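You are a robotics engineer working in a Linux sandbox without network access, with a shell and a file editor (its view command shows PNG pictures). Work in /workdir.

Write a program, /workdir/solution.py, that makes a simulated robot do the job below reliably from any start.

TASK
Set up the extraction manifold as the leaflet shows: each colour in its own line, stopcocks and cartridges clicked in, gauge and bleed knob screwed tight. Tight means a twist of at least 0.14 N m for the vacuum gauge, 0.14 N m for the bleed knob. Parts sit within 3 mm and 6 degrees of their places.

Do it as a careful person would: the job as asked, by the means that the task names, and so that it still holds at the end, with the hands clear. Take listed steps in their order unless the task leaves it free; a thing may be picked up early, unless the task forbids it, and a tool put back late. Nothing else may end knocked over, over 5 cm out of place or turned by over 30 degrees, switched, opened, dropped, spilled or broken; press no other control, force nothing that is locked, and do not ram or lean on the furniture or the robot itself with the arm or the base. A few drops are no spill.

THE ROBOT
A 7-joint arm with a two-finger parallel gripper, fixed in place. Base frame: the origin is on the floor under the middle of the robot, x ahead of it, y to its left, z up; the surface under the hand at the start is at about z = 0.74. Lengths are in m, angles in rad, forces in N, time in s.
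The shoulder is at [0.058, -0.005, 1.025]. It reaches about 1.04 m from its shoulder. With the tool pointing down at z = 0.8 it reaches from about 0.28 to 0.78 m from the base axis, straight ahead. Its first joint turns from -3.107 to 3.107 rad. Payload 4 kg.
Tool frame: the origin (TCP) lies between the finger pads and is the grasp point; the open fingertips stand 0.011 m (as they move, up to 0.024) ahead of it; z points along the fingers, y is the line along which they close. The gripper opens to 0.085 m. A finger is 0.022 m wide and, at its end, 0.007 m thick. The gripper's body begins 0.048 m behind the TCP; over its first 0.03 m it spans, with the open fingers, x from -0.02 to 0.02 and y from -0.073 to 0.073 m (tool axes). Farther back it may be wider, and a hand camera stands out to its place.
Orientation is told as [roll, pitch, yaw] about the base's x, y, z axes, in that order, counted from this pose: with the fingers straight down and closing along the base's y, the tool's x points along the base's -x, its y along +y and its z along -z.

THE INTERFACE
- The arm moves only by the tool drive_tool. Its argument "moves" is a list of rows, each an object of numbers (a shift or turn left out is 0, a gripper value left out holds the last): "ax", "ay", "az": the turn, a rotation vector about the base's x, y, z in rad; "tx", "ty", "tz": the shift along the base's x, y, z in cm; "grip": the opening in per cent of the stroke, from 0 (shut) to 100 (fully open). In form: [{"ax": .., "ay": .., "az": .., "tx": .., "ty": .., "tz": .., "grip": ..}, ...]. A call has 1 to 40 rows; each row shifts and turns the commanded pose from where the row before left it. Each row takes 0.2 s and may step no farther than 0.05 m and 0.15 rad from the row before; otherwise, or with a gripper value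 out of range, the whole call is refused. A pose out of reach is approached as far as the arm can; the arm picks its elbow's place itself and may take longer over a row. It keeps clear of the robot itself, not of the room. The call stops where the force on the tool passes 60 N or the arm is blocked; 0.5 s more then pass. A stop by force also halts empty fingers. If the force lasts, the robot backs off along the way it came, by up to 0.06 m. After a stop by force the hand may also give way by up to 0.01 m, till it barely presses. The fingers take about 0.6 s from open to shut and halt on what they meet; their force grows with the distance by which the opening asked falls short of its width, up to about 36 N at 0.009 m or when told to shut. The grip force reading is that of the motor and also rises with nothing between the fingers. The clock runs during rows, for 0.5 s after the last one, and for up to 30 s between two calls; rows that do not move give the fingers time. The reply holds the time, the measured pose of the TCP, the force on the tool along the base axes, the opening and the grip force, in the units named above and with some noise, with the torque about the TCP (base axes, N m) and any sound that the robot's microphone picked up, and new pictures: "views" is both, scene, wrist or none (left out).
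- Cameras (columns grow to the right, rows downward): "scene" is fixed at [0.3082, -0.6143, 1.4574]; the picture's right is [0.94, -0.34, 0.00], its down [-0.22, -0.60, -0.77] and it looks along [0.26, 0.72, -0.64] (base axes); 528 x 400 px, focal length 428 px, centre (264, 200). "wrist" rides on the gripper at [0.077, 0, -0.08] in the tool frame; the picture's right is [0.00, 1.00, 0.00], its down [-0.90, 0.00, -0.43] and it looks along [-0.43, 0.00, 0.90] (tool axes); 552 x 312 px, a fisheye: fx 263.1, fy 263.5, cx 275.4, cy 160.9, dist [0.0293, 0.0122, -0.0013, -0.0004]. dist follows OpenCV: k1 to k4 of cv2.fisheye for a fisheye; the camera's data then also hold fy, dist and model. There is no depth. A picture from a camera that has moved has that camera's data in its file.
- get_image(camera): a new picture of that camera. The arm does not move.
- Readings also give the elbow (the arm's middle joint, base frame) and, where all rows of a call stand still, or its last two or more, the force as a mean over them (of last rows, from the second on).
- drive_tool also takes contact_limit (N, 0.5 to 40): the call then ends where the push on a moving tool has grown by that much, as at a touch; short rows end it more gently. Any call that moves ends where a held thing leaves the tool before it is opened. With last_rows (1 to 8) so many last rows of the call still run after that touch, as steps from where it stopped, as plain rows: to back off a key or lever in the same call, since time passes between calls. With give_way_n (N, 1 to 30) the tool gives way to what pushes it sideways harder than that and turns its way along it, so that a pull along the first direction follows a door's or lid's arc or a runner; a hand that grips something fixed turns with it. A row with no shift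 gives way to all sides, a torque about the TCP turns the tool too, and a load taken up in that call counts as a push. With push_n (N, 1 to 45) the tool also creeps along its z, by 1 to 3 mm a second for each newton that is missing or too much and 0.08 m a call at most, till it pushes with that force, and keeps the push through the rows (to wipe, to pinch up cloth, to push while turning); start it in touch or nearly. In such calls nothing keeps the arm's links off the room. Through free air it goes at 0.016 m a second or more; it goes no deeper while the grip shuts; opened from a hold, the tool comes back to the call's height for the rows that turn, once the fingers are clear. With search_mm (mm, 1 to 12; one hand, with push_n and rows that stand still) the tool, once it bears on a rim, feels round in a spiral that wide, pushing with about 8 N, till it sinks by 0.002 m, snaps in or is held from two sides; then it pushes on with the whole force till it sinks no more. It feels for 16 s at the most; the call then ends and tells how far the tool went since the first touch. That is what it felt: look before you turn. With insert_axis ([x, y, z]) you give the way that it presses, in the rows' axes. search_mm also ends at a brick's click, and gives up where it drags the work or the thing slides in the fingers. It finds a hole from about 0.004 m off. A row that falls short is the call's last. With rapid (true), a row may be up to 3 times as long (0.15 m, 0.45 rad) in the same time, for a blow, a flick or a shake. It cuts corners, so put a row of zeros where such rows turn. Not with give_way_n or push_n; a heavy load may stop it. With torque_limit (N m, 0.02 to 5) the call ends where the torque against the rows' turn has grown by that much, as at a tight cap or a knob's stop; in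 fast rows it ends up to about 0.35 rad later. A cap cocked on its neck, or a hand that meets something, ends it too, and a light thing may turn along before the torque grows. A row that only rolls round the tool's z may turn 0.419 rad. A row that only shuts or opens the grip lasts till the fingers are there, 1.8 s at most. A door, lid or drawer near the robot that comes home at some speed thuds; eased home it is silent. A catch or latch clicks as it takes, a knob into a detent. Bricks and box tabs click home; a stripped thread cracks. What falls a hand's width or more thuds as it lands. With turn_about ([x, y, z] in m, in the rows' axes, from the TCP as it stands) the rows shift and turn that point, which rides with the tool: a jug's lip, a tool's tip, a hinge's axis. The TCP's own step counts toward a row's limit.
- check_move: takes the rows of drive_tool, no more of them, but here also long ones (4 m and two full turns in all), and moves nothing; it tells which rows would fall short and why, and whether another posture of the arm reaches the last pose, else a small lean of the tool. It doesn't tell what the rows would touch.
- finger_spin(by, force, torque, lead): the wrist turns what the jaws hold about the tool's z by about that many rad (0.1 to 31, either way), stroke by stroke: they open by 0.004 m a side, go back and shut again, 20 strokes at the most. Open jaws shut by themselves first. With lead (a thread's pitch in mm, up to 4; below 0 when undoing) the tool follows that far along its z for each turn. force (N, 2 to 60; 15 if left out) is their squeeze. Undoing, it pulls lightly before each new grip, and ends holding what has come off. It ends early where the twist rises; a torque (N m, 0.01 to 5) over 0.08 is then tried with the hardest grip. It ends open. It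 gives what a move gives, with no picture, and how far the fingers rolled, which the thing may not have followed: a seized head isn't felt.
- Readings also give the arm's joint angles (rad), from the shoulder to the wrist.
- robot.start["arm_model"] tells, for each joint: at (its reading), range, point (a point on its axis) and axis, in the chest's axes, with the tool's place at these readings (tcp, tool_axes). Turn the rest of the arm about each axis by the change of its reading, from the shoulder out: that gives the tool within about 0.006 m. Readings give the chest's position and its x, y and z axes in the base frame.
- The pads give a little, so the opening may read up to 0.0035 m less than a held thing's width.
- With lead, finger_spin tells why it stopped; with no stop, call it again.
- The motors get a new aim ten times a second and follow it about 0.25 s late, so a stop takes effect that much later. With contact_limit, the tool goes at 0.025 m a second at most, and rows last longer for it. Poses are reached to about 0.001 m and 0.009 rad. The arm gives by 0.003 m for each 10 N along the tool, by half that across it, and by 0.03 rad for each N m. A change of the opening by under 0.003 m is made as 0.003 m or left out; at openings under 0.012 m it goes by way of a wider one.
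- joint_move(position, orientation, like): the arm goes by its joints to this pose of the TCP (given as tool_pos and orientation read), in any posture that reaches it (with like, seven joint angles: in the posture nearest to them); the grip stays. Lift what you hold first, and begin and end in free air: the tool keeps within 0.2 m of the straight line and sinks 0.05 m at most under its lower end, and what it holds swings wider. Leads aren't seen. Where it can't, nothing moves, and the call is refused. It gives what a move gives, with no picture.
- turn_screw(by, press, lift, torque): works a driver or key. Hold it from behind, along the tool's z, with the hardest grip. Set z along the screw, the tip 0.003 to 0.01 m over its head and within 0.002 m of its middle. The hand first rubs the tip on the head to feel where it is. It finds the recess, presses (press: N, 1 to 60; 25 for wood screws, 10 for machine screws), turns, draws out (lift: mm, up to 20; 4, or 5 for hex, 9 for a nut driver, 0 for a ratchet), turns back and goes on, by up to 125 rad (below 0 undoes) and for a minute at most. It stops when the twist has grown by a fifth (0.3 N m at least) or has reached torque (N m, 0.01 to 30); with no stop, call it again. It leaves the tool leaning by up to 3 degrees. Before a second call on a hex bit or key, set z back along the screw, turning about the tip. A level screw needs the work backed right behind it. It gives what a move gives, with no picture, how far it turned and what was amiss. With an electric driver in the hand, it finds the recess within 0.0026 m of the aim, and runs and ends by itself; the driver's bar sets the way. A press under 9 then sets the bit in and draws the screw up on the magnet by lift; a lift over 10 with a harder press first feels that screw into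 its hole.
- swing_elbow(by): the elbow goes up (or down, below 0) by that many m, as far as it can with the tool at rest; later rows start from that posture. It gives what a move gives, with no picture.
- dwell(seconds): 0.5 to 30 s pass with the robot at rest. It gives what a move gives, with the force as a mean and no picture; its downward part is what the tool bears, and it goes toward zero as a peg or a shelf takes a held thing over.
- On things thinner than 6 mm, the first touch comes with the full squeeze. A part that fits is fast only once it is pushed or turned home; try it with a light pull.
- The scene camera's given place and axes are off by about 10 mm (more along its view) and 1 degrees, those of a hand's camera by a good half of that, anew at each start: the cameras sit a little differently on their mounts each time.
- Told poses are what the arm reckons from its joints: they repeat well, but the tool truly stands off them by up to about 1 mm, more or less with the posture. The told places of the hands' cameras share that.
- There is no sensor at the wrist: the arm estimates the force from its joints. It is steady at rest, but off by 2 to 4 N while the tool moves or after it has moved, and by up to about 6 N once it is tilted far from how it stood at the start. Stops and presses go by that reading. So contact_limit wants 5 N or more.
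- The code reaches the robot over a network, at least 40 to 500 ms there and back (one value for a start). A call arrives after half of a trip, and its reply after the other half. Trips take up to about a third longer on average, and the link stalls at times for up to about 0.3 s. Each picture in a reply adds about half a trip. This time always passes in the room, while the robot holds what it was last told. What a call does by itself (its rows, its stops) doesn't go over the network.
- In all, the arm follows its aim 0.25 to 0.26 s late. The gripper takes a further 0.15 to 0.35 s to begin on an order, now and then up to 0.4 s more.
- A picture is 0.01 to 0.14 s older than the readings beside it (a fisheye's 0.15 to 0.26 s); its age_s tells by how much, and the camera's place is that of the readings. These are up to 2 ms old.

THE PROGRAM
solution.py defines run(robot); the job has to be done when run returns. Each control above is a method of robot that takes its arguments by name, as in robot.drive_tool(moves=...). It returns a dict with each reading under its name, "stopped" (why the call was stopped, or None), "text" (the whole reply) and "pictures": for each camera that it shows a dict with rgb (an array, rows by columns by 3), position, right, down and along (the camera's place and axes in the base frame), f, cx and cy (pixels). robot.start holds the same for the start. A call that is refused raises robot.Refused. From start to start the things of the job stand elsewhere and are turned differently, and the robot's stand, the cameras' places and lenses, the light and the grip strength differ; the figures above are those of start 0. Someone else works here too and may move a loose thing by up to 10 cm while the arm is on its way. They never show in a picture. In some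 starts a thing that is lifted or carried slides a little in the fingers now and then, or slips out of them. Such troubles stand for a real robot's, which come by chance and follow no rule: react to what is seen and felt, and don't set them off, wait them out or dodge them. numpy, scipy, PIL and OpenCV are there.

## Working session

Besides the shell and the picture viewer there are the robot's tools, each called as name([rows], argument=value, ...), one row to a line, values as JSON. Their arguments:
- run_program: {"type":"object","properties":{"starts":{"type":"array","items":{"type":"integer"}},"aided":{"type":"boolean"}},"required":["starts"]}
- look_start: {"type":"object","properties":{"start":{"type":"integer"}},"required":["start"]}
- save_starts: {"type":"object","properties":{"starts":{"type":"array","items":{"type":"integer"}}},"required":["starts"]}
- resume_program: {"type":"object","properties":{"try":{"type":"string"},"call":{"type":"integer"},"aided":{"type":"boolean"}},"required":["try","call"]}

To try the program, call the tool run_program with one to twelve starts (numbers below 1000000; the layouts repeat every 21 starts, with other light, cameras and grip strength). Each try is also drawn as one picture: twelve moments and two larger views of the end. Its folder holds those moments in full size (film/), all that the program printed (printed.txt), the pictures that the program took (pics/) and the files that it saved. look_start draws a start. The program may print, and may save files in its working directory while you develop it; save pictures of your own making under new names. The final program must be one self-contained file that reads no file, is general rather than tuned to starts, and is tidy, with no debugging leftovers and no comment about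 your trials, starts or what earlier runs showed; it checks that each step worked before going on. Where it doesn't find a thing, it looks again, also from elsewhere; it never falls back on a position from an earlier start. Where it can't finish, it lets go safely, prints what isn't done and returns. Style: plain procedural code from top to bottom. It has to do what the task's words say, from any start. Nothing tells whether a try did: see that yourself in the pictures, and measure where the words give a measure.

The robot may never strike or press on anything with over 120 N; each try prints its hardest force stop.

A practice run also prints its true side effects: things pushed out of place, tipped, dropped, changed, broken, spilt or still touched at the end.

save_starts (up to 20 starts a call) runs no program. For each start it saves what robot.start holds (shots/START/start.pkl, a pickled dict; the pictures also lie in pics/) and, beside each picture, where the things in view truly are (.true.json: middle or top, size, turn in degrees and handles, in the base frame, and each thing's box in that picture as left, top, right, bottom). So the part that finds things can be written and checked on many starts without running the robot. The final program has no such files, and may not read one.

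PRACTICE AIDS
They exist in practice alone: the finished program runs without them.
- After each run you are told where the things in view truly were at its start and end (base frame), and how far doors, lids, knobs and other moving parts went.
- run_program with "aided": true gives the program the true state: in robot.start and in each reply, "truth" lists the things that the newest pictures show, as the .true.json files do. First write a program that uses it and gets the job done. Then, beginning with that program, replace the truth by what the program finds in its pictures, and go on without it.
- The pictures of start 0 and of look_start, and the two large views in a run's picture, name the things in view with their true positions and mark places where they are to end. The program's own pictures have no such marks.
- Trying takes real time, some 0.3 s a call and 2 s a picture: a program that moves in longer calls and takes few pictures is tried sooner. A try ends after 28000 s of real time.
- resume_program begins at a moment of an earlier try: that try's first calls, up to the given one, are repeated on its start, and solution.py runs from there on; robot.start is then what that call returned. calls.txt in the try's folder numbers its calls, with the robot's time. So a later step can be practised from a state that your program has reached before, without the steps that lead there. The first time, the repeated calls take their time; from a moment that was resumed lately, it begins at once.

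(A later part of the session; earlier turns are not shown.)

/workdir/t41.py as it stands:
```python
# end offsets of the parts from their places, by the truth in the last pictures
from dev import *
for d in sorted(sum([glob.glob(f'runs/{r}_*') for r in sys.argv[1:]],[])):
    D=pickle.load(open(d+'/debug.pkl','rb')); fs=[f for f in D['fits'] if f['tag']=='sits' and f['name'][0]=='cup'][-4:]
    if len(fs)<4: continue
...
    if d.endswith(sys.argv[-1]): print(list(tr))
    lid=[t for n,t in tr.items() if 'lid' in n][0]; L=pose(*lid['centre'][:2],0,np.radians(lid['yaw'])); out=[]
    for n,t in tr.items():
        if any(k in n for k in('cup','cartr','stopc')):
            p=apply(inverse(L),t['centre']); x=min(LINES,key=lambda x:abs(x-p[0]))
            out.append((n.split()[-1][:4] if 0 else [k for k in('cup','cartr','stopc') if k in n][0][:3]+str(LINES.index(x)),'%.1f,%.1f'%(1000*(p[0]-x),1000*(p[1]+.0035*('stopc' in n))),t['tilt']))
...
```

run_program(starts=[30,26,31,23,24,25,29,32,33,35,37,38], aided=true)

```text
start 30: the program ran to its end; ended at 2253 s after 818 calls; force stops 0; side effects: none; picture: runs/037_start30/film.png
truly, at the start (base frame, m): glass vacuum chamber middle [0.6, 0.111, 0.794], turned -86.0 degrees; tube carrier middle [0.461, 0.4, 0.783], turned 119.0 degrees; chamber lid middle [0.363, 0.16, 0.76], turned 83.0 degrees; collection tube middle [0.7, 0.367, 0.784], turned -74.0 degrees; sample cup middle [0.472, 0.211, 0.764], turned -10.0 degrees; collection tube middle [0.675, 0.456, 0.784], turned -74.0 degrees; sample cup middle [0.466, 0.029, 0.764], turned 34.0 degrees; collection tube middle [0.712, 0.323, 0.784], turned -74.0 degrees; sample cup middle [0.654, -0.189, 0.764], turned -175.0 degrees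; collection tube middle [0.687, 0.412, 0.784], turned -74.0 degrees; sample cup middle [0.415, -0.15, 0.764], turned -173.0 degrees; stopcock middle [0.416, -0.067, 0.746], turned 155.0 degrees; sorbent cartridge middle [0.666, 0.31, 0.779], turned -74.0 degrees; stopcock middle [0.486, -0.052, 0.746], turned 76.0 degrees; sorbent cartridge middle [0.654, 0.354, 0.779], turned -74.0 degrees; stopcock middle [0.656, -0.259, 0.746], turned 91.0 degrees
truly, at the end (base frame, m): glass vacuum chamber middle [0.6, 0.111, 0.794], turned -86.0 degrees; tube carrier middle [0.589, 0.141, 0.794], turned -86.0 degrees; chamber lid middle [0.589, 0.141, 0.861], turned -86.0 degrees; collection tube middle [0.584, 0.213, 0.797], turned 4.0 degrees; sample cup middle [0.587, 0.172, 0.969], turned -81.0 degrees; collection tube middle [0.587, 0.174, 0.797], turned 20.0 degrees; sample cup middle [0.584, 0.213, 0.969], turned 173.0 degrees; collection tube middle [0.591, 0.109, 0.797], turned -11.0 degrees; sample cup middle [0.591, 0.109, 0.969], turned -127.0 degrees; sample cup middle [0.594, 0.068, 0.969], turned -49.0 degrees; stopcock middle [0.58, 0.212, 0.879], turned -87.0 degrees; sorbent cartridge middle [0.584, 0.213, 0.924], turned -129.0 degrees; stopcock middle [0.583, 0.172, 0.879], turned -86.0 degrees; sorbent cartridge middle [0.587, 0.173, 0.924], turned -85.0 degrees; stopcock middle [0.587, 0.109, 0.879], turned -86.0 degrees; sorbent cartridge middle [0.591, 0.109, 0.924], turned -71.0 degrees
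The manifold is set up.

start 26: the program ran to its end; ended at 2226 s after 846 calls; force stops 0; side effects: none; picture: runs/037_start26/film.png
truly, at the start (base frame, m): glass vacuum chamber middle [0.609, 0.083, 0.794], turned 85.0 degrees; tube carrier middle [0.426, 0.342, 0.783], turned 135.0 degrees; chamber lid middle [0.35, 0.096, 0.76], turned -103.0 degrees; collection tube middle [0.694, 0.357, 0.784], turned -77.0 degrees; sample cup middle [0.487, -0.114, 0.764], turned -179.0 degrees; collection tube middle [0.674, 0.447, 0.784], turned -77.0 degrees; sample cup middle [0.646, -0.375, 0.764], turned 21.0 degrees; collection tube middle [0.704, 0.312, 0.784], turned -77.0 degrees; sample cup middle [0.687, -0.248, 0.754], turned -65.0 degrees; collection tube middle [0.684, 0.402, 0.784], turned -77.0 degrees; sample cup middle [0.488, -0.274, 0.764], turned 106.0 degrees; stopcock middle [0.461, -0.189, 0.746], turned -66.0 degrees; sorbent cartridge middle [0.657, 0.302, 0.779], turned -77.0 degrees; stopcock middle [0.421, -0.084, 0.75], turned 85.0 degrees; sorbent cartridge middle [0.647, 0.347, 0.779], turned -77.0 degrees; stopcock middle [0.379, -0.076, 0.75], turned 124.0 degrees
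truly, at the end (base frame, m): glass vacuum chamber middle [0.609, 0.083, 0.794], turned 85.0 degrees; tube carrier middle [0.616, 0.053, 0.794], turned 85.0 degrees; chamber lid middle [0.615, 0.051, 0.861], turned 85.0 degrees; sample cup middle [0.612, 0.019, 0.969], turned -79.0 degrees; sample cup middle [0.609, -0.02, 0.969], turned 75.0 degrees; sample cup middle [0.622, 0.124, 0.969], turned -132.0 degrees; sample cup middle [0.617, 0.083, 0.969], turned 145.0 degrees; stopcock middle [0.612, -0.021, 0.879], turned 85.0 degrees; sorbent cartridge middle [0.609, -0.021, 0.924], turned -142.0 degrees; stopcock middle [0.615, 0.018, 0.879], turned 86.0 degrees; sorbent cartridge middle [0.612, 0.019, 0.924], turned -81.0 degrees; stopcock middle [0.621, 0.082, 0.879], turned 85.0 degrees; sorbent cartridge middle [0.618, 0.082, 0.924], turned -82.0 degrees; stopcock middle [0.625, 0.122, 0.879], turned 85.0 degrees; sorbent cartridge middle [0.621, 0.123, 0.924], turned -35.0 degrees; vacuum gauge middle [0.598, 0.213, 0.836], turned -50.0 degrees
The manifold is set up.

start 31: the program ran to its end; ended at 2315 s after 879 calls; force stops 0; side effects: none; picture: runs/037_start31/film.png
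truly, at the start (base frame, m): glass vacuum chamber middle [0.578, 0.138, 0.794], turned -91.0 degrees; tube carrier middle [0.463, 0.468, 0.783], turned 60.0 degrees; chamber lid middle [0.449, 0.225, 0.76], turned -91.0 degrees; collection tube middle [0.674, 0.409, 0.784], turned -88.0 degrees; sample cup middle [0.475, -0.239, 0.764], turned 13.0 degrees; collection tube middle [0.671, 0.501, 0.784], turned -88.0 degrees; sample cup middle [0.617, -0.011, 0.754], turned -180.0 degrees; collection tube middle [0.675, 0.363, 0.784], turned -88.0 degrees; sample cup middle [0.471, -0.173, 0.764], turned -90.0 degrees; collection tube middle [0.672, 0.455, 0.784], turned -88.0 degrees; sample cup middle [0.504, -0.087, 0.764], turned 128.0 degrees; stopcock middle [0.341, 0.078, 0.746], turned -148.0 degrees; sorbent cartridge middle [0.627, 0.362, 0.779], turned -88.0 degrees; stopcock middle [0.495, -0.315, 0.746], turned -149.0 degrees; sorbent cartridge middle [0.626, 0.408, 0.779], turned -88.0 degrees; stopcock middle [0.672, 0.063, 0.746], turned 101.0 degrees
truly, at the end (base frame, m): glass vacuum chamber middle [0.556, 0.137, 0.794], turned -98.0 degrees; tube carrier middle [0.55, 0.168, 0.794], turned -98.0 degrees; chamber lid middle [0.551, 0.168, 0.861], turned -98.0 degrees; sample cup middle [0.561, 0.24, 0.969], turned 66.0 degrees; sample cup middle [0.543, 0.098, 0.969], turned -101.0 degrees; sample cup middle [0.556, 0.201, 0.969], turned 8.0 degrees; sample cup middle [0.548, 0.138, 0.969], turned 151.0 degrees; stopcock middle [0.557, 0.24, 0.879], turned -98.0 degrees; sorbent cartridge middle [0.561, 0.24, 0.924], turned -127.0 degrees; stopcock middle [0.552, 0.201, 0.879], turned -98.0 degrees; sorbent cartridge middle [0.556, 0.2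, 0.924], turned -86.0 degrees; stopcock middle [0.544, 0.137, 0.879], turned -98.0 degrees; sorbent cartridge middle [0.548, 0.137, 0.924], turned -143.0 degrees; stopcock middle [0.538, 0.098, 0.879], turned -98.0 degrees; sorbent cartridge middle [0.542, 0.097, 0.924], turned -87.0 degrees; vacuum gauge middle [0.56, 0.006, 0.836], turned 17.0 degrees
The manifold is set up.

start 23: the program ran to its end; ended at 2198 s after 817 calls; force stops 0; side effects: none; picture: runs/037_start23/film.png
truly, at the start (base frame, m): glass vacuum chamber middle [0.637, 0.107, 0.794], turned -91.0 degrees; tube carrier middle [0.449, 0.374, 0.783], turned -165.0 degrees; chamber lid middle [0.437, 0.128, 0.76], turned -177.0 degrees; collection tube middle [0.677, 0.361, 0.784], turned -102.0 degrees; sample cup middle [0.432, -0.022, 0.764], turned 119.0 degrees; collection tube middle [0.696, 0.451, 0.784], turned -102.0 degrees; sample cup middle [0.485, -0.269, 0.764], turned -14.0 degrees; collection tube middle [0.668, 0.316, 0.784], turned -102.0 degrees; sample cup middle [0.711, -0.341, 0.764], turned -29.0 degrees; collection tube middle [0.687, 0.406, 0.784], turned -102.0 degrees; sample cup middle [0.541, -0.362, 0.764], turned -110.0 degrees; stopcock middle [0.597, -0.09, 0.746], turned -176.0 degrees; sorbent cartridge middle [0.621, 0.325, 0.779], turned -102.0 degrees; stopcock middle [0.5, -0.214, 0.746], turned 149.0 degrees; sorbent cartridge middle [0.63, 0.37, 0.779], turned -102.0 degrees; stopcock middle [0.713, -0.243, 0.746], turned -35.0 degrees
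truly, at the end (base frame, m): glass vacuum chamber middle [0.637, 0.106, 0.794], turned -91.0 degrees; tube carrier middle [0.627, 0.137, 0.794], turned -91.0 degrees; chamber lid middle [0.629, 0.137, 0.861], turned -91.0 degrees; sample cup middle [0.629, 0.065, 0.969], turned -167.0 degrees; sample cup middle [0.629, 0.169, 0.969], turned 91.0 degrees; sample cup middle [0.631, 0.209, 0.969], turned 45.0 degrees; sample cup middle [0.628, 0.106, 0.969], turned -65.0 degrees; stopcock middle [0.626, 0.209, 0.879], turned -90.0 degrees; sorbent cartridge middle [0.63, 0.209, 0.924], turned -136.0 degrees; stopcock middle [0.626, 0.169, 0.879], turned -92.0 degrees; sorbent cartridge middle [0.629, 0.169, 0.924], turned -75.0 degrees; stopcock middle [0.625, 0.105, 0.879], turned -91.0 degrees; sorbent cartridge middle [0.629, 0.105, 0.924], turned -92.0 degrees; stopcock middle [0.625, 0.065, 0.879], turned -91.0 degrees; sorbent cartridge middle [0.628, 0.065, 0.924], turned -77.0 degrees; vacuum gauge middle [0.658, -0.022, 0.836], turned -18.0 degrees
The manifold is set up.

start 24: the program ran to its end; ended at 2120 s after 759 calls; force stops 0; side effects: none; picture: runs/037_start24/film.png
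truly, at the start (base frame, m): glass vacuum chamber middle [0.66, 0.138, 0.794], turned 81.0 degrees; tube carrier middle [0.45, 0.391, 0.783], turned -143.0 degrees; chamber lid middle [0.445, 0.195, 0.76], turned 9.0 degrees; collection tube middle [0.663, 0.405, 0.784], turned -118.0 degrees; sample cup middle [0.418, -0.25, 0.764], turned 25.0 degrees; collection tube middle [0.705, 0.487, 0.784], turned -118.0 degrees; sample cup middle [0.536, 0.041, 0.764], turned 56.0 degrees; collection tube middle [0.641, 0.364, 0.784], turned -118.0 degrees; sample cup middle [0.722, -0.242, 0.764], turned -118.0 degrees; collection tube middle [0.684, 0.446, 0.784], turned -118.0 degrees; sample cup middle [0.405, 0.087, 0.764], turned 61.0 degrees; stopcock middle [0.541, -0.156, 0.746], turned -150.0 degrees; sorbent cartridge middle [0.599, 0.387, 0.779], turned -118.0 degrees; stopcock middle [0.745, -0.149, 0.746], turned -25.0 degrees; sorbent cartridge middle [0.62, 0.427, 0.779], turned -118.0 degrees; stopcock middle [0.562, -0.206, 0.746], turned 145.0 degrees
truly, at the end (base frame, m): glass vacuum chamber middle [0.633, 0.124, 0.794], turned 89.0 degrees; tube carrier middle [0.643, 0.093, 0.794], turned 89.0 degrees; chamber lid middle [0.641, 0.092, 0.861], turned 89.0 degrees; sample cup middle [0.642, 0.165, 0.969], turned 144.0 degrees; sample cup middle [0.639, 0.02, 0.969], turned -109.0 degrees; sample cup middle [0.641, 0.124, 0.969], turned -104.0 degrees; sample cup middle [0.64, 0.06, 0.969], turned 120.0 degrees; stopcock middle [0.643, 0.02, 0.879], turned 88.0 degrees; sorbent cartridge middle [0.64, 0.02, 0.924], turned -150.0 degrees; stopcock middle [0.644, 0.06, 0.879], turned 89.0 degrees; sorbent cartridge middle [0.64, 0.06, 0.924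], turned -75.0 degrees; stopcock middle [0.645, 0.124, 0.879], turned 90.0 degrees; sorbent cartridge middle [0.641, 0.124, 0.924], turned 163.0 degrees; stopcock middle [0.645, 0.164, 0.879], turned 90.0 degrees; sorbent cartridge middle [0.642, 0.164, 0.924], turned -77.0 degrees; vacuum gauge middle [0.612, 0.253, 0.836], turned 138.0 degrees
The manifold is set up.

start 25: the program ran to its end; ended at 2176 s after 805 calls; force stops 0; side effects: none; picture: runs/037_start25/film.png
truly, at the start (base frame, m): glass vacuum chamber middle [0.656, 0.146, 0.794], turned -82.0 degrees; tube carrier middle [0.422, 0.275, 0.783], turned -179.0 degrees; chamber lid middle [0.437, 0.12, 0.76], turned 157.0 degrees; collection tube middle [0.57, 0.419, 0.784], turned -88.0 degrees; sample cup middle [0.731, -0.202, 0.764], turned -35.0 degrees; collection tube middle [0.566, 0.511, 0.784], turned -88.0 degrees; sample cup middle [0.456, -0.039, 0.764], turned 49.0 degrees; collection tube middle [0.571, 0.373, 0.784], turned -88.0 degrees; sample cup middle [0.544, -0.065, 0.764], turned -40.0 degrees; collection tube middle [0.568, 0.465, 0.784], turned -88.0 degrees; sample cup middle [0.544, -0.166, 0.764], turned -130.0 degrees; stopcock middle [0.625, -0.281, 0.746], turned 29.0 degrees; sorbent cartridge middle [0.523, 0.371, 0.779], turned -88.0 degrees; stopcock middle [0.501, -0.109, 0.746], turned 26.0 degrees; sorbent cartridge middle [0.522, 0.417, 0.779], turned -88.0 degrees; stopcock middle [0.56, -0.316, 0.746], turned -143.0 degrees
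truly, at the end (base frame, m): glass vacuum chamber middle [0.656, 0.146, 0.794], turned -82.0 degrees; tube carrier middle [0.642, 0.174, 0.794], turned -82.0 degrees; chamber lid middle [0.643, 0.177, 0.861], turned -81.0 degrees; sample cup middle [0.638, 0.208, 0.969], turned 68.0 degrees; sample cup middle [0.633, 0.248, 0.969], turned 72.0 degrees; sample cup middle [0.649, 0.145, 0.969], turned -17.0 degrees; sample cup middle [0.654, 0.105, 0.969], turned -31.0 degrees; stopcock middle [0.629, 0.247, 0.879], turned -82.0 degrees; sorbent cartridge middle [0.633, 0.248, 0.924], turned -126.0 degrees; stopcock middle [0.635, 0.208, 0.879], turned -82.0 degrees; sorbent cartridge middle [0.638, 0.208, 0.924], turned -81.0 degrees; stopcock middle [0.644, 0.144, 0.879], turned -81.0 degrees; sorbent cartridge middle [0.648, 0.145, 0.924], turned -17.0 degrees; stopcock middle [0.65, 0.105, 0.879], turned -82.0 degrees; sorbent cartridge middle [0.654, 0.105, 0.924], turned -69.0 degrees; vacuum gauge middle [0.698, 0.022, 0.836], turned -14.0 degrees
The manifold is set up.

start 29: the program ran to its end; ended at 2110 s after 786 calls; force stops 0; side effects: none; picture: runs/037_start29/film.png
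truly, at the start (base frame, m): glass vacuum chamber middle [0.644, 0.093, 0.794], turned -91.0 degrees; tube carrier middle [0.474, 0.397, 0.783], turned 142.0 degrees; chamber lid middle [0.421, 0.158, 0.76], turned 45.0 degrees; collection tube middle [0.704, 0.342, 0.784], turned -94.0 degrees; sample cup middle [0.612, -0.379, 0.764], turned -128.0 degrees; collection tube middle [0.711, 0.434, 0.784], turned -94.0 degrees; sample cup middle [0.713, -0.371, 0.764], turned 43.0 degrees; collection tube middle [0.7, 0.296, 0.784], turned -94.0 degrees; sample cup middle [0.509, -0.019, 0.764], turned 16.0 degrees; collection tube middle [0.708, 0.388, 0.784], turned -94.0 degrees; sample cup middle [0.401, -0.221, 0.764], turned 78.0 degrees; stopcock middle [0.655, -0.317, 0.746], turned 64.0 degrees; sorbent cartridge middle [0.653, 0.3, 0.779], turned -94.0 degrees; stopcock middle [0.698, -0.284, 0.746], turned -156.0 degrees; sorbent cartridge middle [0.656, 0.346, 0.779], turned -94.0 degrees; stopcock middle [0.674, -0.107, 0.746], turned -151.0 degrees
truly, at the end (base frame, m): glass vacuum chamber middle [0.641, 0.103, 0.794], turned -92.0 degrees; tube carrier middle [0.635, 0.136, 0.794], turned -92.0 degrees; chamber lid middle [0.634, 0.135, 0.861], turned -92.0 degrees; sample cup middle [0.635, 0.168, 0.969], turned -39.0 degrees; sample cup middle [0.634, 0.103, 0.969], turned 72.0 degrees; sample cup middle [0.637, 0.207, 0.969], turned 164.0 degrees; collection tube middle [0.633, 0.065, 0.797], turned 163.0 degrees; sample cup middle [0.633, 0.063, 0.969], turned 31.0 degrees; stopcock middle [0.633, 0.207, 0.879], turned -92.0 degrees; sorbent cartridge middle [0.637, 0.207, 0.924], turned -152.0 degrees; stopcock middle [0.632, 0.167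, 0.879], turned -92.0 degrees; sorbent cartridge middle [0.635, 0.167, 0.924], turned -78.0 degrees; stopcock middle [0.63, 0.103, 0.879], turned -92.0 degrees; sorbent cartridge middle [0.633, 0.103, 0.924], turned -134.0 degrees; stopcock middle [0.628, 0.063, 0.879], turned -91.0 degrees; sorbent cartridge middle [0.632, 0.063, 0.924], turned -62.0 degrees
The manifold is set up.

start 32: the program ran to its end; ended at 2230 s after 870 calls; force stops 0; side effects: none; picture: runs/037_start32/film.png
truly, at the start (base frame, m): glass vacuum chamber middle [0.589, 0.078, 0.794], turned -90.0 degrees; tube carrier middle [0.417, 0.364, 0.783], turned 75.0 degrees; chamber lid middle [0.372, 0.105, 0.76], turned -105.0 degrees; collection tube middle [0.625, 0.339, 0.784], turned -65.0 degrees; sample cup middle [0.37, -0.197, 0.764], turned 39.0 degrees; collection tube middle [0.585, 0.422, 0.784], turned -65.0 degrees; sample cup middle [0.499, -0.091, 0.764], turned 172.0 degrees; collection tube middle [0.644, 0.297, 0.784], turned -65.0 degrees; sample cup middle [0.665, -0.226, 0.764], turned 60.0 degrees; collection tube middle [0.605, 0.38, 0.784], turned -65.0 degrees; sample cup middle [0.621, -0.093, 0.764], turned -156.0 degrees; stopcock middle [0.5, 0.08, 0.746], turned 102.0 degrees; sorbent cartridge middle [0.601, 0.276, 0.779], turned -65.0 degrees; stopcock middle [0.677, -0.042, 0.746], turned -154.0 degrees; sorbent cartridge middle [0.581, 0.318, 0.779], turned -65.0 degrees; stopcock middle [0.448, -0.197, 0.746], turned 77.0 degrees
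truly, at the end (base frame, m): glass vacuum chamber middle [0.567, 0.16, 0.794], turned -61.0 degrees; tube carrier middle [0.543, 0.185, 0.794], turned -61.0 degrees; chamber lid middle [0.544, 0.183, 0.861], turned -62.0 degrees; collection tube middle [0.509, 0.249, 0.797], turned 163.0 degrees; sample cup middle [0.579, 0.12, 0.969], turned 7.0 degrees; collection tube middle [0.528, 0.213, 0.797], turned 163.0 degrees; sample cup middle [0.56, 0.155, 0.969], turned -160.0 degrees; collection tube middle [0.558, 0.157, 0.797], turned -151.0 degrees; sample cup middle [0.529, 0.212, 0.969], turned 43.0 degrees; collection tube middle [0.578, 0.122, 0.797], turned -152.0 degrees; sample cup middle [0.511, 0.247, 0.969], turned -158.0 degrees; stopcock middle [0.507, 0.245, 0.879], turned -62.0 degrees; sorbent cartridge middle [0.51, 0.247, 0.924], turned -65.0 degrees; stopcock middle [0.526, 0.21, 0.879], turned -61.0 degrees; sorbent cartridge middle [0.529, 0.211, 0.924], turned -139.0 degrees; stopcock middle [0.556, 0.153, 0.879], turned -62.0 degrees
The manifold is set up.

start 33: the program ran to its end; ended at 2379 s after 822 calls; force stops 0; side effects: none; picture: runs/037_start33/film.png
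truly, at the start (base frame, m): glass vacuum chamber middle [0.571, 0.087, 0.794], turned -87.0 degrees; tube carrier middle [0.388, 0.322, 0.783], turned -175.0 degrees; chamber lid middle [0.394, 0.138, 0.76], turned -106.0 degrees; collection tube middle [0.645, 0.336, 0.784], turned -84.0 degrees; sample cup middle [0.406, -0.2, 0.764], turned 138.0 degrees; collection tube middle [0.636, 0.428, 0.784], turned -84.0 degrees; sample cup middle [0.69, -0.212, 0.764], turned 96.0 degrees; collection tube middle [0.65, 0.291, 0.784], turned -84.0 degrees; sample cup middle [0.632, -0.33, 0.764], turned -104.0 degrees; collection tube middle [0.641, 0.382, 0.784], turned -84.0 degrees; sample cup middle [0.383, -0.312, 0.764], turned 156.0 degrees; stopcock middle [0.523, -0.257, 0.746], turned -150.0 degrees; sorbent cartridge middle [0.602, 0.286, 0.779], turned -84.0 degrees; stopcock middle [0.694, -0.089, 0.746], turned 36.0 degrees; sorbent cartridge middle [0.597, 0.332, 0.779], turned -84.0 degrees; stopcock middle [0.484, -0.268, 0.746], turned 55.0 degrees
truly, at the end (base frame, m): glass vacuum chamber middle [0.571, 0.087, 0.794], turned -87.0 degrees; tube carrier middle [0.56, 0.116, 0.794], turned -87.0 degrees; chamber lid middle [0.559, 0.118, 0.861], turned -87.0 degrees; sample cup middle [0.563, 0.046, 0.969], turned -118.0 degrees; sample cup middle [0.556, 0.191, 0.969], turned -82.0 degrees; sample cup middle [0.557, 0.151, 0.969], turned 18.0 degrees; sample cup middle [0.56, 0.087, 0.969], turned -157.0 degrees; stopcock middle [0.552, 0.19, 0.879], turned -86.0 degrees; sorbent cartridge middle [0.556, 0.19, 0.924], turned -117.0 degrees; stopcock middle [0.554, 0.15, 0.879], turned -88.0 degrees; sorbent cartridge middle [0.558, 0.15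, 0.924], turned -72.0 degrees; stopcock middle [0.557, 0.086, 0.879], turned -87.0 degrees; sorbent cartridge middle [0.561, 0.086, 0.924], turned -164.0 degrees; stopcock middle [0.559, 0.046, 0.879], turned -88.0 degrees; sorbent cartridge middle [0.563, 0.046, 0.924], turned -41.0 degrees; vacuum gauge middle [0.6, -0.041, 0.836], turned 46.0 degrees
The manifold is set up.

start 35: the program ran to its end; ended at 2366 s after 835 calls; force stops 0; side effects: none; picture: runs/037_start35/film.png
truly, at the start (base frame, m): glass vacuum chamber middle [0.628, -0.003, 0.794], turned -92.0 degrees; tube carrier middle [0.378, 0.236, 0.783], turned 16.0 degrees; chamber lid middle [0.434, -0.015, 0.76], turned -90.0 degrees; collection tube middle [0.621, 0.231, 0.784], turned -96.0 degrees; sample cup middle [0.474, -0.33, 0.764], turned -94.0 degrees; collection tube middle [0.631, 0.323, 0.784], turned -96.0 degrees; sample cup middle [0.526, -0.087, 0.764], turned 93.0 degrees; collection tube middle [0.617, 0.185, 0.784], turned -96.0 degrees; sample cup middle [0.347, -0.159, 0.764], turned -126.0 degrees; collection tube middle [0.626, 0.277, 0.784], turned -96.0 degrees; sample cup middle [0.347, -0.291, 0.764], turned -168.0 degrees; stopcock middle [0.57, -0.362, 0.748], turned -102.0 degrees; sorbent cartridge middle [0.569, 0.191, 0.779], turned -96.0 degrees; stopcock middle [0.649, -0.22, 0.746], turned 111.0 degrees; sorbent cartridge middle [0.574, 0.236, 0.779], turned -96.0 degrees; stopcock middle [0.646, -0.183, 0.746], turned 135.0 degrees
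truly, at the end (base frame, m): glass vacuum chamber middle [0.568, 0.043, 0.794], turned -56.0 degrees; tube carrier middle [0.543, 0.066, 0.794], turned -56.0 degrees; chamber lid middle [0.542, 0.064, 0.861], turned -56.0 degrees; sample cup middle [0.525, 0.091, 0.969], turned -105.0 degrees; sample cup middle [0.502, 0.125, 0.969], turned -114.0 degrees; sample cup middle [0.56, 0.037, 0.969], turned -93.0 degrees; sample cup middle [0.582, 0.004, 0.969], turned -179.0 degrees; stopcock middle [0.499, 0.122, 0.879], turned -56.0 degrees; sorbent cartridge middle [0.502, 0.124, 0.924], turned -133.0 degrees; stopcock middle [0.521, 0.089, 0.879], turned -56.0 degrees; sorbent cartridge middle [0.525, 0.091, 0.924], turned -177.0 degrees; stopcock middle [0.557, 0.036, 0.879], turned -56.0 degrees; sorbent cartridge middle [0.56, 0.037, 0.924], turned -133.0 degrees; stopcock middle [0.579, 0.002, 0.879], turned -57.0 degrees; sorbent cartridge middle [0.582, 0.004, 0.924], turned -160.0 degrees; vacuum gauge middle [0.658, -0.051, 0.836], turned -101.0 degrees
The manifold is set up.

start 37: the program ran to its end; ended at 2543 s after 923 calls; force stops 0; side effects: none; picture: runs/037_start37/film.png
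truly, at the start (base frame, m): glass vacuum chamber middle [0.59, 0.061, 0.794], turned -92.0 degrees; tube carrier middle [0.387, 0.322, 0.783], turned 157.0 degrees; chamber lid middle [0.391, 0.027, 0.76], turned 175.0 degrees; collection tube middle [0.661, 0.339, 0.784], turned -62.0 degrees; sample cup middle [0.394, -0.351, 0.764], turned 58.0 degrees; collection tube middle [0.617, 0.42, 0.784], turned -62.0 degrees; sample cup middle [0.58, -0.131, 0.764], turned 16.0 degrees; collection tube middle [0.683, 0.298, 0.784], turned -62.0 degrees; sample cup middle [0.318, -0.133, 0.764], turned 72.0 degrees; collection tube middle [0.639, 0.379, 0.784], turned -62.0 degrees; sample cup middle [0.661, -0.427, 0.764], turned 143.0 degrees; stopcock middle [0.467, -0.341, 0.746], turned 158.0 degrees; sorbent cartridge middle [0.641, 0.276, 0.779], turned -62.0 degrees; stopcock middle [0.462, -0.192, 0.746], turned 77.0 degrees; sorbent cartridge middle [0.619, 0.316, 0.779], turned -62.0 degrees; stopcock middle [0.438, -0.272, 0.746], turned 85.0 degrees
truly, at the end (base frame, m): glass vacuum chamber middle [0.59, 0.061, 0.794], turned -92.0 degrees; tube carrier middle [0.581, 0.091, 0.794], turned -92.0 degrees; chamber lid middle [0.581, 0.091, 0.861], turned -92.0 degrees; sample cup middle [0.578, 0.019, 0.969], turned 177.0 degrees; sample cup middle [0.581, 0.06, 0.969], turned 118.0 degrees; sample cup middle [0.583, 0.123, 0.969], turned -169.0 degrees; sample cup middle [0.584, 0.164, 0.969], turned -173.0 degrees; stopcock middle [0.58, 0.163, 0.879], turned -92.0 degrees; sorbent cartridge middle [0.584, 0.163, 0.924], turned -123.0 degrees; stopcock middle [0.579, 0.124, 0.879], turned -93.0 degrees; sorbent cartridge middle [0.582, 0.123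, 0.924], turned -79.0 degrees; stopcock middle [0.576, 0.06, 0.879], turned -93.0 degrees; sorbent cartridge middle [0.58, 0.059, 0.924], turned -33.0 degrees; stopcock middle [0.575, 0.02, 0.879], turned -93.0 degrees; sorbent cartridge middle [0.578, 0.019, 0.924], turned -34.0 degrees; vacuum gauge middle [0.608, -0.069, 0.836], turned -22.0 degrees
The manifold is set up.

start 38: the program ran to its end; ended at 1916 s after 746 calls; force stops 0; side effects: none; picture: runs/037_start38/film.png
truly, at the start (base frame, m): glass vacuum chamber middle [0.589, -0.121, 0.794], turned -90.0 degrees; tube carrier middle [0.55, 0.177, 0.783], turned 107.0 degrees; chamber lid middle [0.383, -0.218, 0.76], turned 154.0 degrees; collection tube middle [0.739, 0.133, 0.784], turned -116.0 degrees; sample cup middle [0.696, -0.112, 0.764], turned -166.0 degrees; collection tube middle [0.779, 0.216, 0.784], turned -116.0 degrees; sample cup middle [0.666, -0.508, 0.764], turned 67.0 degrees; collection tube middle [0.719, 0.091, 0.784], turned -116.0 degrees; sample cup middle [0.426, -0.517, 0.764], turned -133.0 degrees; collection tube middle [0.759, 0.174, 0.784], turned -116.0 degrees; sample cup middle [0.68, -0.317, 0.764], turned 0.0 degrees; stopcock middle [0.499, -0.401, 0.746], turned -35.0 degrees; sorbent cartridge middle [0.675, 0.112, 0.779], turned -116.0 degrees; stopcock middle [0.609, -0.345, 0.77], turned -74.0 degrees; sorbent cartridge middle [0.695, 0.154, 0.779], turned -116.0 degrees; stopcock middle [0.643, -0.301, 0.746], turned -33.0 degrees
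truly, at the end (base frame, m): glass vacuum chamber middle [0.589, -0.122, 0.794], turned -90.0 degrees; tube carrier middle [0.579, -0.091, 0.794], turned -90.0 degrees; chamber lid middle [0.58, -0.089, 0.861], turned -90.0 degrees; sample cup middle [0.58, -0.017, 0.969], turned -165.0 degrees; sample cup middle [0.581, -0.122, 0.969], turned 112.0 degrees; sample cup middle [0.58, -0.162, 0.969], turned -164.0 degrees; collection tube middle [0.579, -0.164, 0.797], turned -45.0 degrees; sample cup middle [0.579, -0.057, 0.969], turned 165.0 degrees; stopcock middle [0.576, -0.017, 0.879], turned -90.0 degrees; sorbent cartridge middle [0.58, -0.017, 0.924], turned -150.0 degrees; stopcock middle [0.576, -0.057, 0.879], turned -90.0 degrees; sorbent cartridge middle [0.58, -0.057, 0.924], turned 151.0 degrees; stopcock middle [0.576, -0.121, 0.879], turned -90.0 degrees; sorbent cartridge middle [0.58, -0.121, 0.924], turned -165.0 degrees; stopcock middle [0.576, -0.161, 0.879], turned -90.0 degrees; sorbent cartridge middle [0.58, -0.162, 0.924], turned 165.0 degrees
The manifold is set up.
```

```bash
cd /workdir && cp -r src src_037 && grep -E "TROUBLE|SHORT|thud|make room|CRASH|ROUTE|\] slide|make way|SIDEWAYS|WAY OUT" runs/037_*/log.txt | sed -E 's/runs.037_start//; s/.log.txt:\[([0-9]+) [0-9]+s cpu[0-9]+\] +/ \1 /' | cut -c1-110; python3 t41.py runs/037_* 2>&1 | tail -15; ls runs/037_start30; cat runs/037_start30/printed.txt | head
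```

```text
24 59 slide 2 [0.66 0.11] 1.413 [0.64 0.09] 1.533 [0.02 0.04 0.11]
25 221 TROUBLE ('lid',) it slipped out of the fingers
29 59 slide 2 [0.64 0.12] -1.582 [0.64 0.14] -1.582 [ 0.02 -0.04  0.11]
31 64 make way ('cup', 3) 1 [0.57 0.17] -1.591
31 78 WAY OUT [ 0.   -0.02  0.  ]
31 91 make way ('lid',) 1 [0.57 0.17] -1.592
31 112 slide 2 [0.57 0.17] -1.592 [0.55 0.17] -1.712 [ 0.02 -0.04  0.11]
32 57 slide 7 [0.58 0.11] -1.571 [0.54 0.19] -1.091 [0.02 0.04 0.11]
32 352 SIDEWAYS 0.533 0.713
32 372 TROUBLE ('stopcock', 0) it slipped out of the fingers
33 352 TROUBLE ('stopcock', 1) it slipped out of the fingers
33 786 TROUBLE ('cup', 3) it slipped out of the fingers
35 57 make way ('lid',) 4 [0.56 0.03] -1.837
35 78 slide 7 [0.62 0.03] -1.598 [0.54 0.07] -0.998 [0.02 0.04 0.11]
37 301 SIDEWAYS 0.494 0.704
37 327 TROUBLE ('stopcock', 0) it slipped out of the fingers
37 405 SIDEWAYS 0.427 0.590
37 427 TROUBLE ('stopcock', 0) it slipped out of the fingers
calls.txt
debug.pkl
film
film.png
log.txt
pics
printed.txt
solution.py
The manifold is set up.
```

View /workdir/runs/037_start30/film.png

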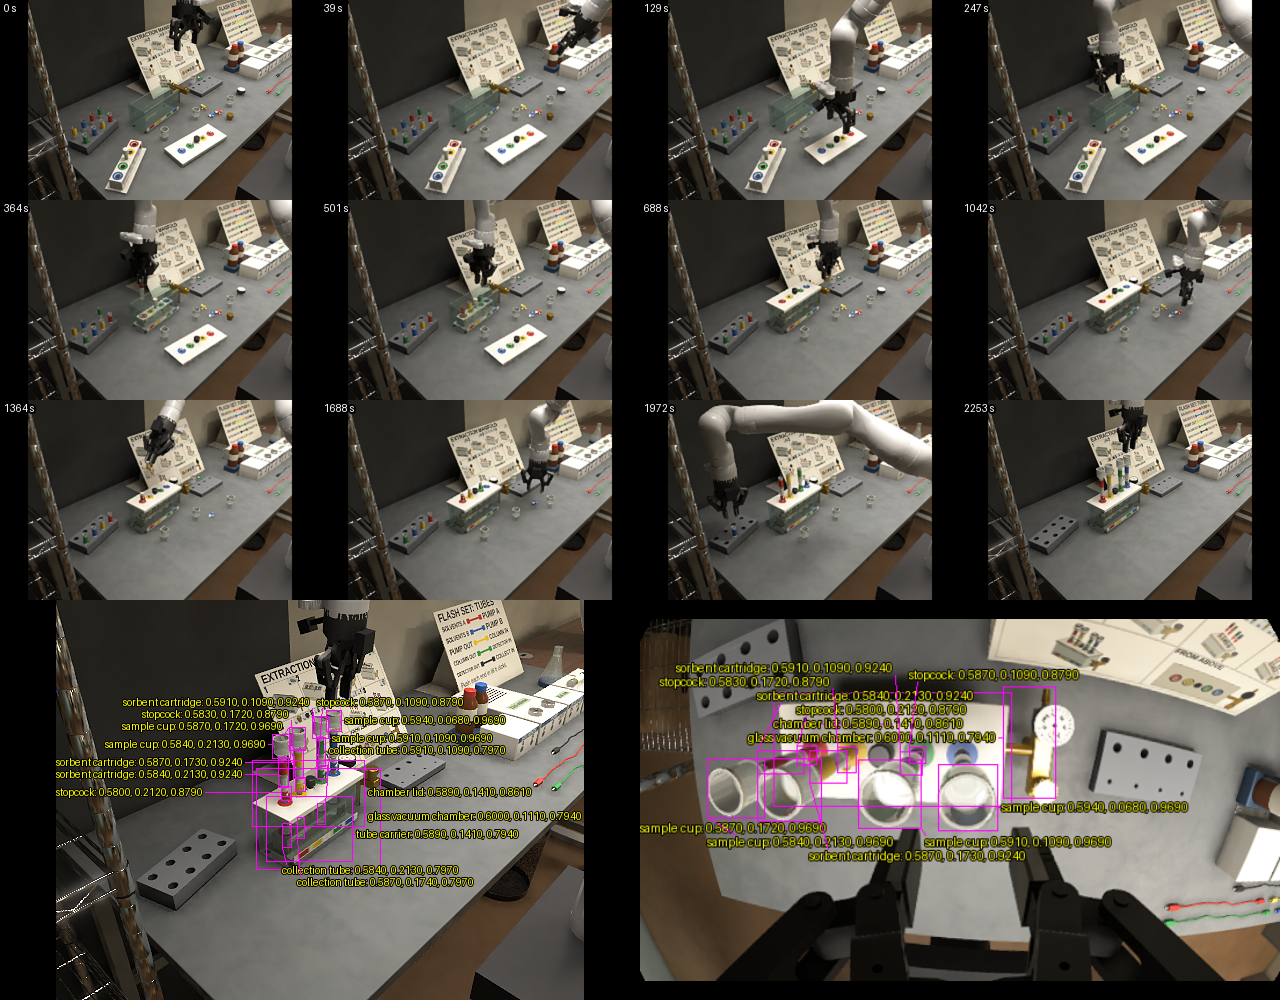

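```bash
cd /workdir && cat t41.py | head -40; python3 lg.py 037_start32 335 400 | cut -c1-170
```

```text
# end offsets of the parts from their places, by the truth in the last pictures
from dev import *
for d in sorted(sum([glob.glob(f'runs/{r}_*') for r in sys.argv[1:]],[])):
    D=pickle.load(open(d+'/debug.pkl','rb')); fs=[f for f in D['fits'] if f['tag']=='sits' and f['name'][0]=='cup'][-4:]
    if len(fs)<4: continue
    tr={t['name']+str(np.round(t['centre'],3)):t for f in fs for t in f['truth']}
    if d.endswith(sys.argv[-1]): print(list(tr))
    lid=[t for n,t in tr.items() if 'lid' in n][0]; L=pose(*lid['centre'][:2],0,np.radians(lid['yaw'])); out=[]
    for n,t in tr.items():
        if any(k in n for k in('cup','cartr','stopc')):
            p=apply(inverse(L),t['centre']); x=min(LINES,key=lambda x:abs(x-p[0]))
            out.append((n.split()[-1][:4] if 0 else [k for k in('cup','cartr','stopc') if k in n][0][:3]+str(LINES.index(x)),'%.1f,%.1f'%(1000*(p[0]-x),1000*(p[1]+.0035*('stopc' in n))),t['tilt']))
    print(d[5:],' '.join('%s:%s/%d'%o for o in sorted(dict((o[0],o) for o in out).values()) if o[0][:3]!='sto'))
336 recheck #113 stopcock0 0.76 d 0.1,-0.1,-0.0 r 0.0,0.0,0.0 T:0.1,0.3,-0.3 -0.3deg tilt90
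340 grasp stopcock0 gap 0.0112 force 35.700 off [0.6  0.01 0.19]
345 recheck #114 lid 0.70 d 1.0,0.5,0.2 r 0.0,0.0,0.1 T:0.8,0.7,0.7 0.6deg
345 hold #115 stopcock0 0.63 d -1.0,-0.8,-0.4 r -1.4,2.1,-1.5 T:0.4,0.4,0.3 -1.0deg tilt2
347 recheck #116 lid 0.66 d -0.0,0.3,0.2 r 0.0,0.0,-0.0 T:0.8,1.0,0.7 0.6deg
347 hold #117 stopcock0 0.58 d -0.9,-0.7,-0.3 r -1.2,1.9,-1.5 T:0.1,0.1,0.4 -0.9deg tilt1
349 seat stopcock0 left 3.9 F [-2.4, -2.6, 1.8] touch
352 recheck #118 lid 0.61 d 0.1,-0.0,0.2 r 0.0,-0.0,-0.1 T:0.9,0.0,0.7 0.5deg
352 SIDEWAYS 0.533 0.713
352 hold #119 stopcock0 0.71 d -1.7,-6.2,0.8 r 2.0,0.6,-3.5 T:-0.8,-6.2,1.1 -2.6deg
354 seat stopcock0 left 0.4 F [-2.3, -3.4, 1.8] touch
362 recheck #120 lid 0.80 d -0.3,-1.0,-0.2 r 0.0,0.0,0.0 T:0.5,0.0,0.3 -0.5deg
362 handle #121 stopcock0 1.00 d 0.0,0.0,0.0 r 0.0,-0.0,-86.6 T:none
366 recheck #122 lid 0.83 d 0.1,0.2,-0.2 r -0.0,0.0,0.0 T:0.6,0.3,0.3 -0.4deg
366 handle #123 stopcock0 1.00 d 0.0,0.0,0.0 r 0.0,-0.0,-102.4 T:none
372 TROUBLE ('stopcock', 0) it slipped out of the fingers
378 confirm #124 stopcock0 0.27 d 2.0,2.0,-9.2 r -0.9,-0.2,-72.7 T:none
384 seek #125 stopcock0 0.76 d -3.3,12.6,3.6 r -86.5,-36.1,-45.2 at 0.507 0.259 0.867 83 lying T:0.6,-0.2,-1.0 0.6deg tilt90
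388 confirm #126 stopcock0 0.63 d -0.3,0.2,0.0 r 0.0,1.6,-0.3 T:0.4,0.0,-0.9 0.3deg tilt90
388 confirm #127 stopcock0 0.63 d -0.2,-0.4,-0.1 r 0.3,-0.7,-0.2 T:0.3,-0.3,-0.9 0.0deg tilt90
388 grip ('stopcock', 0) (3, True)
391 recheck #128 stopcock0 0.56 d 0.1,0.4,-0.1 r 0.0,-0.0,0.0 T:0.4,0.1,-1.0 0.0deg tilt90
395 grasp stopcock0 gap 0.0112 force 19.500 off [ 0.55 -0.09  0.6 ]
```

```bash
cd /workdir && python3 lg.py 037_start37 290 345 | cut -c1-150; echo; python3 lg.py 037_start37 398 440 | cut -c1-150
```

```text
293 recheck #107 stopcock0 0.76 d 0.2,-0.5,-0.1 r 0.0,-0.0,0.0 T:0.2,-0.2,-0.3 0.1deg tilt90
297 grasp stopcock0 gap 0.0112 force 35.600 off [0.11 0.25 0.19]
301 recheck #108 lid 0.60 d 1.1,0.2,0.4 r -0.0,0.0,0.1 T:0.6,-0.2,0.9 -0.1deg
301 SIDEWAYS 0.494 0.704
301 hold #109 stopcock0 0.70 d -7.0,2.8,2.1 r -1.5,-1.4,-4.4 T:-6.2,3.0,2.2 -7.7deg
303 recheck #110 lid 0.59 d 0.5,-0.1,0.2 r -0.0,0.0,0.0 T:1.1,-0.3,0.7 -0.1deg
303 hold #111 stopcock0 0.72 d 0.5,0.3,-0.2 r -0.1,-0.5,-0.0 T:-5.7,3.0,2.6 -7.3deg tilt2
305 seat stopcock0 left 1.2 F [0.6, -0.2, 1.1] touch
313 recheck #112 lid 0.73 d -1.3,-0.2,-0.1 r -0.0,0.0,0.0 T:-0.3,-0.5,0.4 -0.1deg
313 handle #113 stopcock0 1.00 d 0.0,0.0,0.0 r -0.0,-0.1,-93.2 T:none
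317 recheck #114 lid 0.77 d 0.0,0.2,-0.2 r -0.0,0.0,0.1 T:-0.2,-0.2,0.3 0.1deg
317 handle #115 stopcock0 1.00 d 0.0,0.0,0.0 r -0.0,-0.2,-159.7 T:none
321 recheck #116 lid 0.77 d -0.3,-0.2,0.4 r 0.0,-0.0,-0.0 T:-0.5,-0.5,0.9 0.1deg
321 handle #117 stopcock0 1.00 d 0.0,0.0,0.0 r -0.0,-0.2,-109.5 T:none
327 TROUBLE ('stopcock', 0) it slipped out of the fingers
333 confirm #118 stopcock0 0.29 d 0.1,2.6,-9.1 r -2.3,0.1,-143.2 T:none
339 seek #119 stopcock0 0.26 d 8.5,10.6,1.9 r -51.8,-84.2,93.9 at 0.592 0.174 0.865 -151 lying T:none
343 confirm #120 stopcock0 0.27 d -13.1,-3.4,-10.7 r -56.8,64.8,21.4 T:none
343 confirm #121 stopcock0 0.21 d -16.6,-3.8,13.1 r -53.6,77.1,-38.6 T:none

399 grasp stopcock0 gap 0.0112 force 35.600 off [0.17 0.15 0.29]
401 REFUSED [0.43 0.28 0.89] [ 0.12  0.59 -0.05  1.98 -1.09  0.89  2.38] [0.57 0.15 0.94] [-0.05  0.43  0.    2.04 -1.39  0.61 -1.03]
403 recheck #129 lid 0.67 d -0.0,1.4,-0.0 r 0.0,-0.0,0.1 T:-0.5,0.9,0.5 0.1deg
403 hold #130 stopcock0 0.40 d 0.5,0.9,-2.2 r 1.1,-1.5,-1.4 T:0.1,1.6,-0.7 0.0deg tilt1
405 recheck #131 lid 0.63 d 0.0,0.1,0.0 r 0.0,-0.0,-0.0 T:-0.5,1.0,0.5 0.1deg
405 SIDEWAYS 0.427 0.590
405 hold #132 stopcock0 0.59 d -5.4,-6.4,1.0 r 0.6,-0.7,-1.1 T:-5.0,-5.1,2.4 -0.3deg tilt3
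407 seat stopcock0 left 1.0 F [1.0, -0.6, 2.5] touch
413 recheck #133 lid 0.80 d -0.3,-1.9,0.8 r -0.0,0.0,0.0 T:-0.8,-0.8,1.3 0.1deg
413 handle #134 stopcock0 1.00 d 0.0,0.0,0.0 r -0.0,-0.2,-163.7 T:none
417 recheck #135 lid 0.74 d -0.2,-0.5,0.4 r -0.0,0.0,-0.0 T:-1.0,-1.3,0.9 0.0deg
417 handle #136 stopcock0 1.00 d 0.0,0.0,0.0 r -0.0,-0.2,-142.5 T:none
421 recheck #137 lid 0.75 d 0.2,0.2,0.2 r -0.0,-0.0,0.0 T:-0.8,-1.1,0.7 0.1deg
421 handle #138 stopcock0 1.00 d 0.0,0.0,0.0 r -0.0,-0.2,-139.0 T:none
427 TROUBLE ('stopcock', 0) it slipped out of the fingers
433 confirm #139 stopcock0 0.30 d 1.1,3.0,-9.0 r 0.4,0.5,-97.4 T:none
439 seek #140 stopcock0 0.74 d 5.8,11.4,3.9 r 69.1,99.1,116.7 at 0.589 0.174 0.867 46 lying T:-0.3,-0.3,-1.0 0.5deg tilt90
```

```bash
cd /workdir && python3 t41.py 037 | cut -c1-200; grep -h " hold #" runs/03[4-7]_*/log.txt | wc -l; cat dev.py | head -60; cat t35.py
```

```text
037_start23 car0:-0.0,-0.3/1 car1:0.0,-0.6/0 cup0:-0.0,0.7/1 cup1:0.0,-0.6/0 cup2:-1.0,-0.5/0 cup3:-0.0,1.3/0
037_start24 car0:-0.0,-0.3/0 car1:-0.0,0.4/0 cup0:-0.0,0.7/0 cup1:-0.0,0.4/0 cup2:-0.0,0.6/0 cup3:1.0,0.3/0
037_start25 car0:0.3,1.2/0 car1:0.6,-0.1/0 cup0:0.3,1.2/0 cup1:0.6,-0.1/0 cup2:0.5,0.9/1 cup3:0.8,-0.4/0
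037_start26 car0:-0.2,-0.3/0 car1:-0.1,0.2/0 cup0:0.7,-0.2/0 cup1:-0.1,0.2/0 cup2:0.1,0.8/0 cup3:1.3,-0.6/1
037_start29 car0:-0.1,0.5/1 car1:-0.0,-0.1/0 cup0:-0.1,0.5/1 cup1:-1.0,-0.2/0 cup2:-0.0,1.1/1 cup3:-0.0,1.5/1
037_start30 car0:-0.2,0.0/1 car1:-0.1,0.2/0 cup0:-0.2,0.0/1 cup1:0.9,0.2/0 cup2:0.1,-0.2/1 cup3:1.2,-0.1/1
037_start31 car0:-0.7,-0.1/1 car1:-0.4,0.5/1 cup0:-0.7,-0.1/1 cup1:-1.4,0.4/1 cup2:-1.9,1.2/1 cup3:-1.6,1.8/1
037_start32 car0:-0.5,0.0/1 car1:0.2,-0.1/0 cup0:-0.0,0.9/1 cup1:-0.6,0.4/0 cup2:0.2,1.0/1 cup3:0.1,1.3/0
037_start33 car0:-0.1,0.8/1 car1:-0.0,0.7/0 cup0:-1.1,0.8/1 cup1:-1.1,-0.3/0 cup2:-1.0,-0.6/0 cup3:0.1,0.2/0
037_start35 car0:-0.1,0.4/0 car1:0.1,1.0/1 cup0:-0.9,0.9/0 cup1:0.1,1.0/1 cup2:0.4,-0.2/1 cup3:0.1,-0.4/0
037_start37 car0:-0.1,0.5/0 car1:-0.0,-0.1/0 cup0:-1.1,0.5/0 cup1:-0.1,0.9/0 cup2:-1.0,1.1/1 cup3:0.1,-0.5/0
037_start38 car0:-0.0,0.0/0 car1:0.0,0.0/0 cup0:-0.0,0.0/0 cup1:0.0,-1.0/0 cup2:1.0,1.0/1 cup3:1.0,0.0/0
1496
import glob,json,sys,time,pickle
def use(*names):
    g=sys._getframe(1).f_globals
    for n in names: exec(compile(open(f'/workdir/src/{n}.py').read(),n,'exec'),g)
use('a_shapes','b_vision')
np.set_printoptions(precision=4,suppress=True,linewidth=170)
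NOM=np.eye(4); NOM[:3,3]=CAMERA; NOM[:3,:3]=np.array([[0,1,0],[-0.902,0,-0.432],[-0.432,0,0.902]]).T
def pic(f,gap=OPEN,mount=None):
    raw=json.load(open(f.replace('.png','.json'))); raw['rgb']=cv2.imread(f)[:,:,::-1].copy()
    p=develop(raw,np.eye(4),gap); p['tool']=p['told']@inverse(NOM); p['fingers']=placed(fingers(gap),p['tool']); p['rgb']=raw['rgb']
    if mount is not None: p['pose']=p['told']@screw(mount)
    return p
M12=np.load('/workdir/mount12.npy')
def P(run,n,gap=OPEN,mount=M12): return pic(glob.glob(f'/workdir/runs/{run:03d}_*/pics/{n:03d}_wrist.png')[0],gap,mount)
def overlay(p,shapes,size=400,margin=12,blockers=[],text=''):
    ms=[measure(p,s,1.5,blockers) for s in shapes]; pts=np.concatenate([m[0] for m in ms]); good=np.concatenate([m[3]&(abs(m[1])<.9) for m in ms])
    uv=project(p,pts) if len(pts) else np.array([[0,0],[552,312.]])
    c=(uv.min(0)+uv.max(0))/2; h=np.ptp(uv,axis=0).max()/2+margin; k=size/(2*h)
    A=np.array([[k,0,size/2-k*c[0]],[0,k,size/2-k*c[1]]]); im=cv2.warpAffine(p['rgb'][:,:,::-1].copy(),A,(size,size),flags=cv2.INTER_CUBIC)
    for u,g in zip(uv@A[:,:2].T+A[:,2],good): cv2.circle(im,tuple(u.round().astype(int).tolist()),1,(255,255,0) if g else (255,0,255),-1)
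    cv2.putText(im,text,(3,12),0,0.42,(0,0,0),3); cv2.putText(im,text,(3,12),0,0.42,(0,255,255),1)
    return im
def tile(ims,cols,out='/workdir/v/m.png'):
    ims=list(ims)
    while len(ims)%cols: ims.append(np.zeros_like(ims[0]))
    cv2.imwrite(out,np.vstack([np.hstack(ims[i:i+cols]) for i in range(0,len(ims),cols)]))
def lying(x,y,z,hub,roll,mid): return pose(x,y,z,hub,np.pi/2)@pose(z=-mid,yaw=roll)
import glob,re,sys
kind=sys.argv[1]
for d in sorted(sum([glob.glob(f'runs/{r}_*') for r in sys.argv[2:]],[])):
    txt=open(d+'/log.txt').read()
    for blk in re.split(r'\] STEP ',txt)[1:]:
        if blk.startswith(kind):
            g=re.findall(r"grip \(.*\) \((\d+), (\w+)\)",blk); h=re.findall(r'hold #\d+ \D+\d? (\S+) d (\S+)|hold \S+ (none)',blk); s=re.findall(r'left (\S+)',blk)
            if g and (int(g[0][0])>=24 or len(s)>1 or len(g)>1): print(d[5:],blk.split('\n')[0],[a+b[0] for a,b in g][:4],[a or c for a,b,c in h][:4],s[:5],'snap'*('snap' in blk))
```

```bash
cd /workdir && python3 vf.py 037_start37 108 109 111 130 132 cols=5 size=300 2>&1 | tail -2
```

```text
(no output)
```

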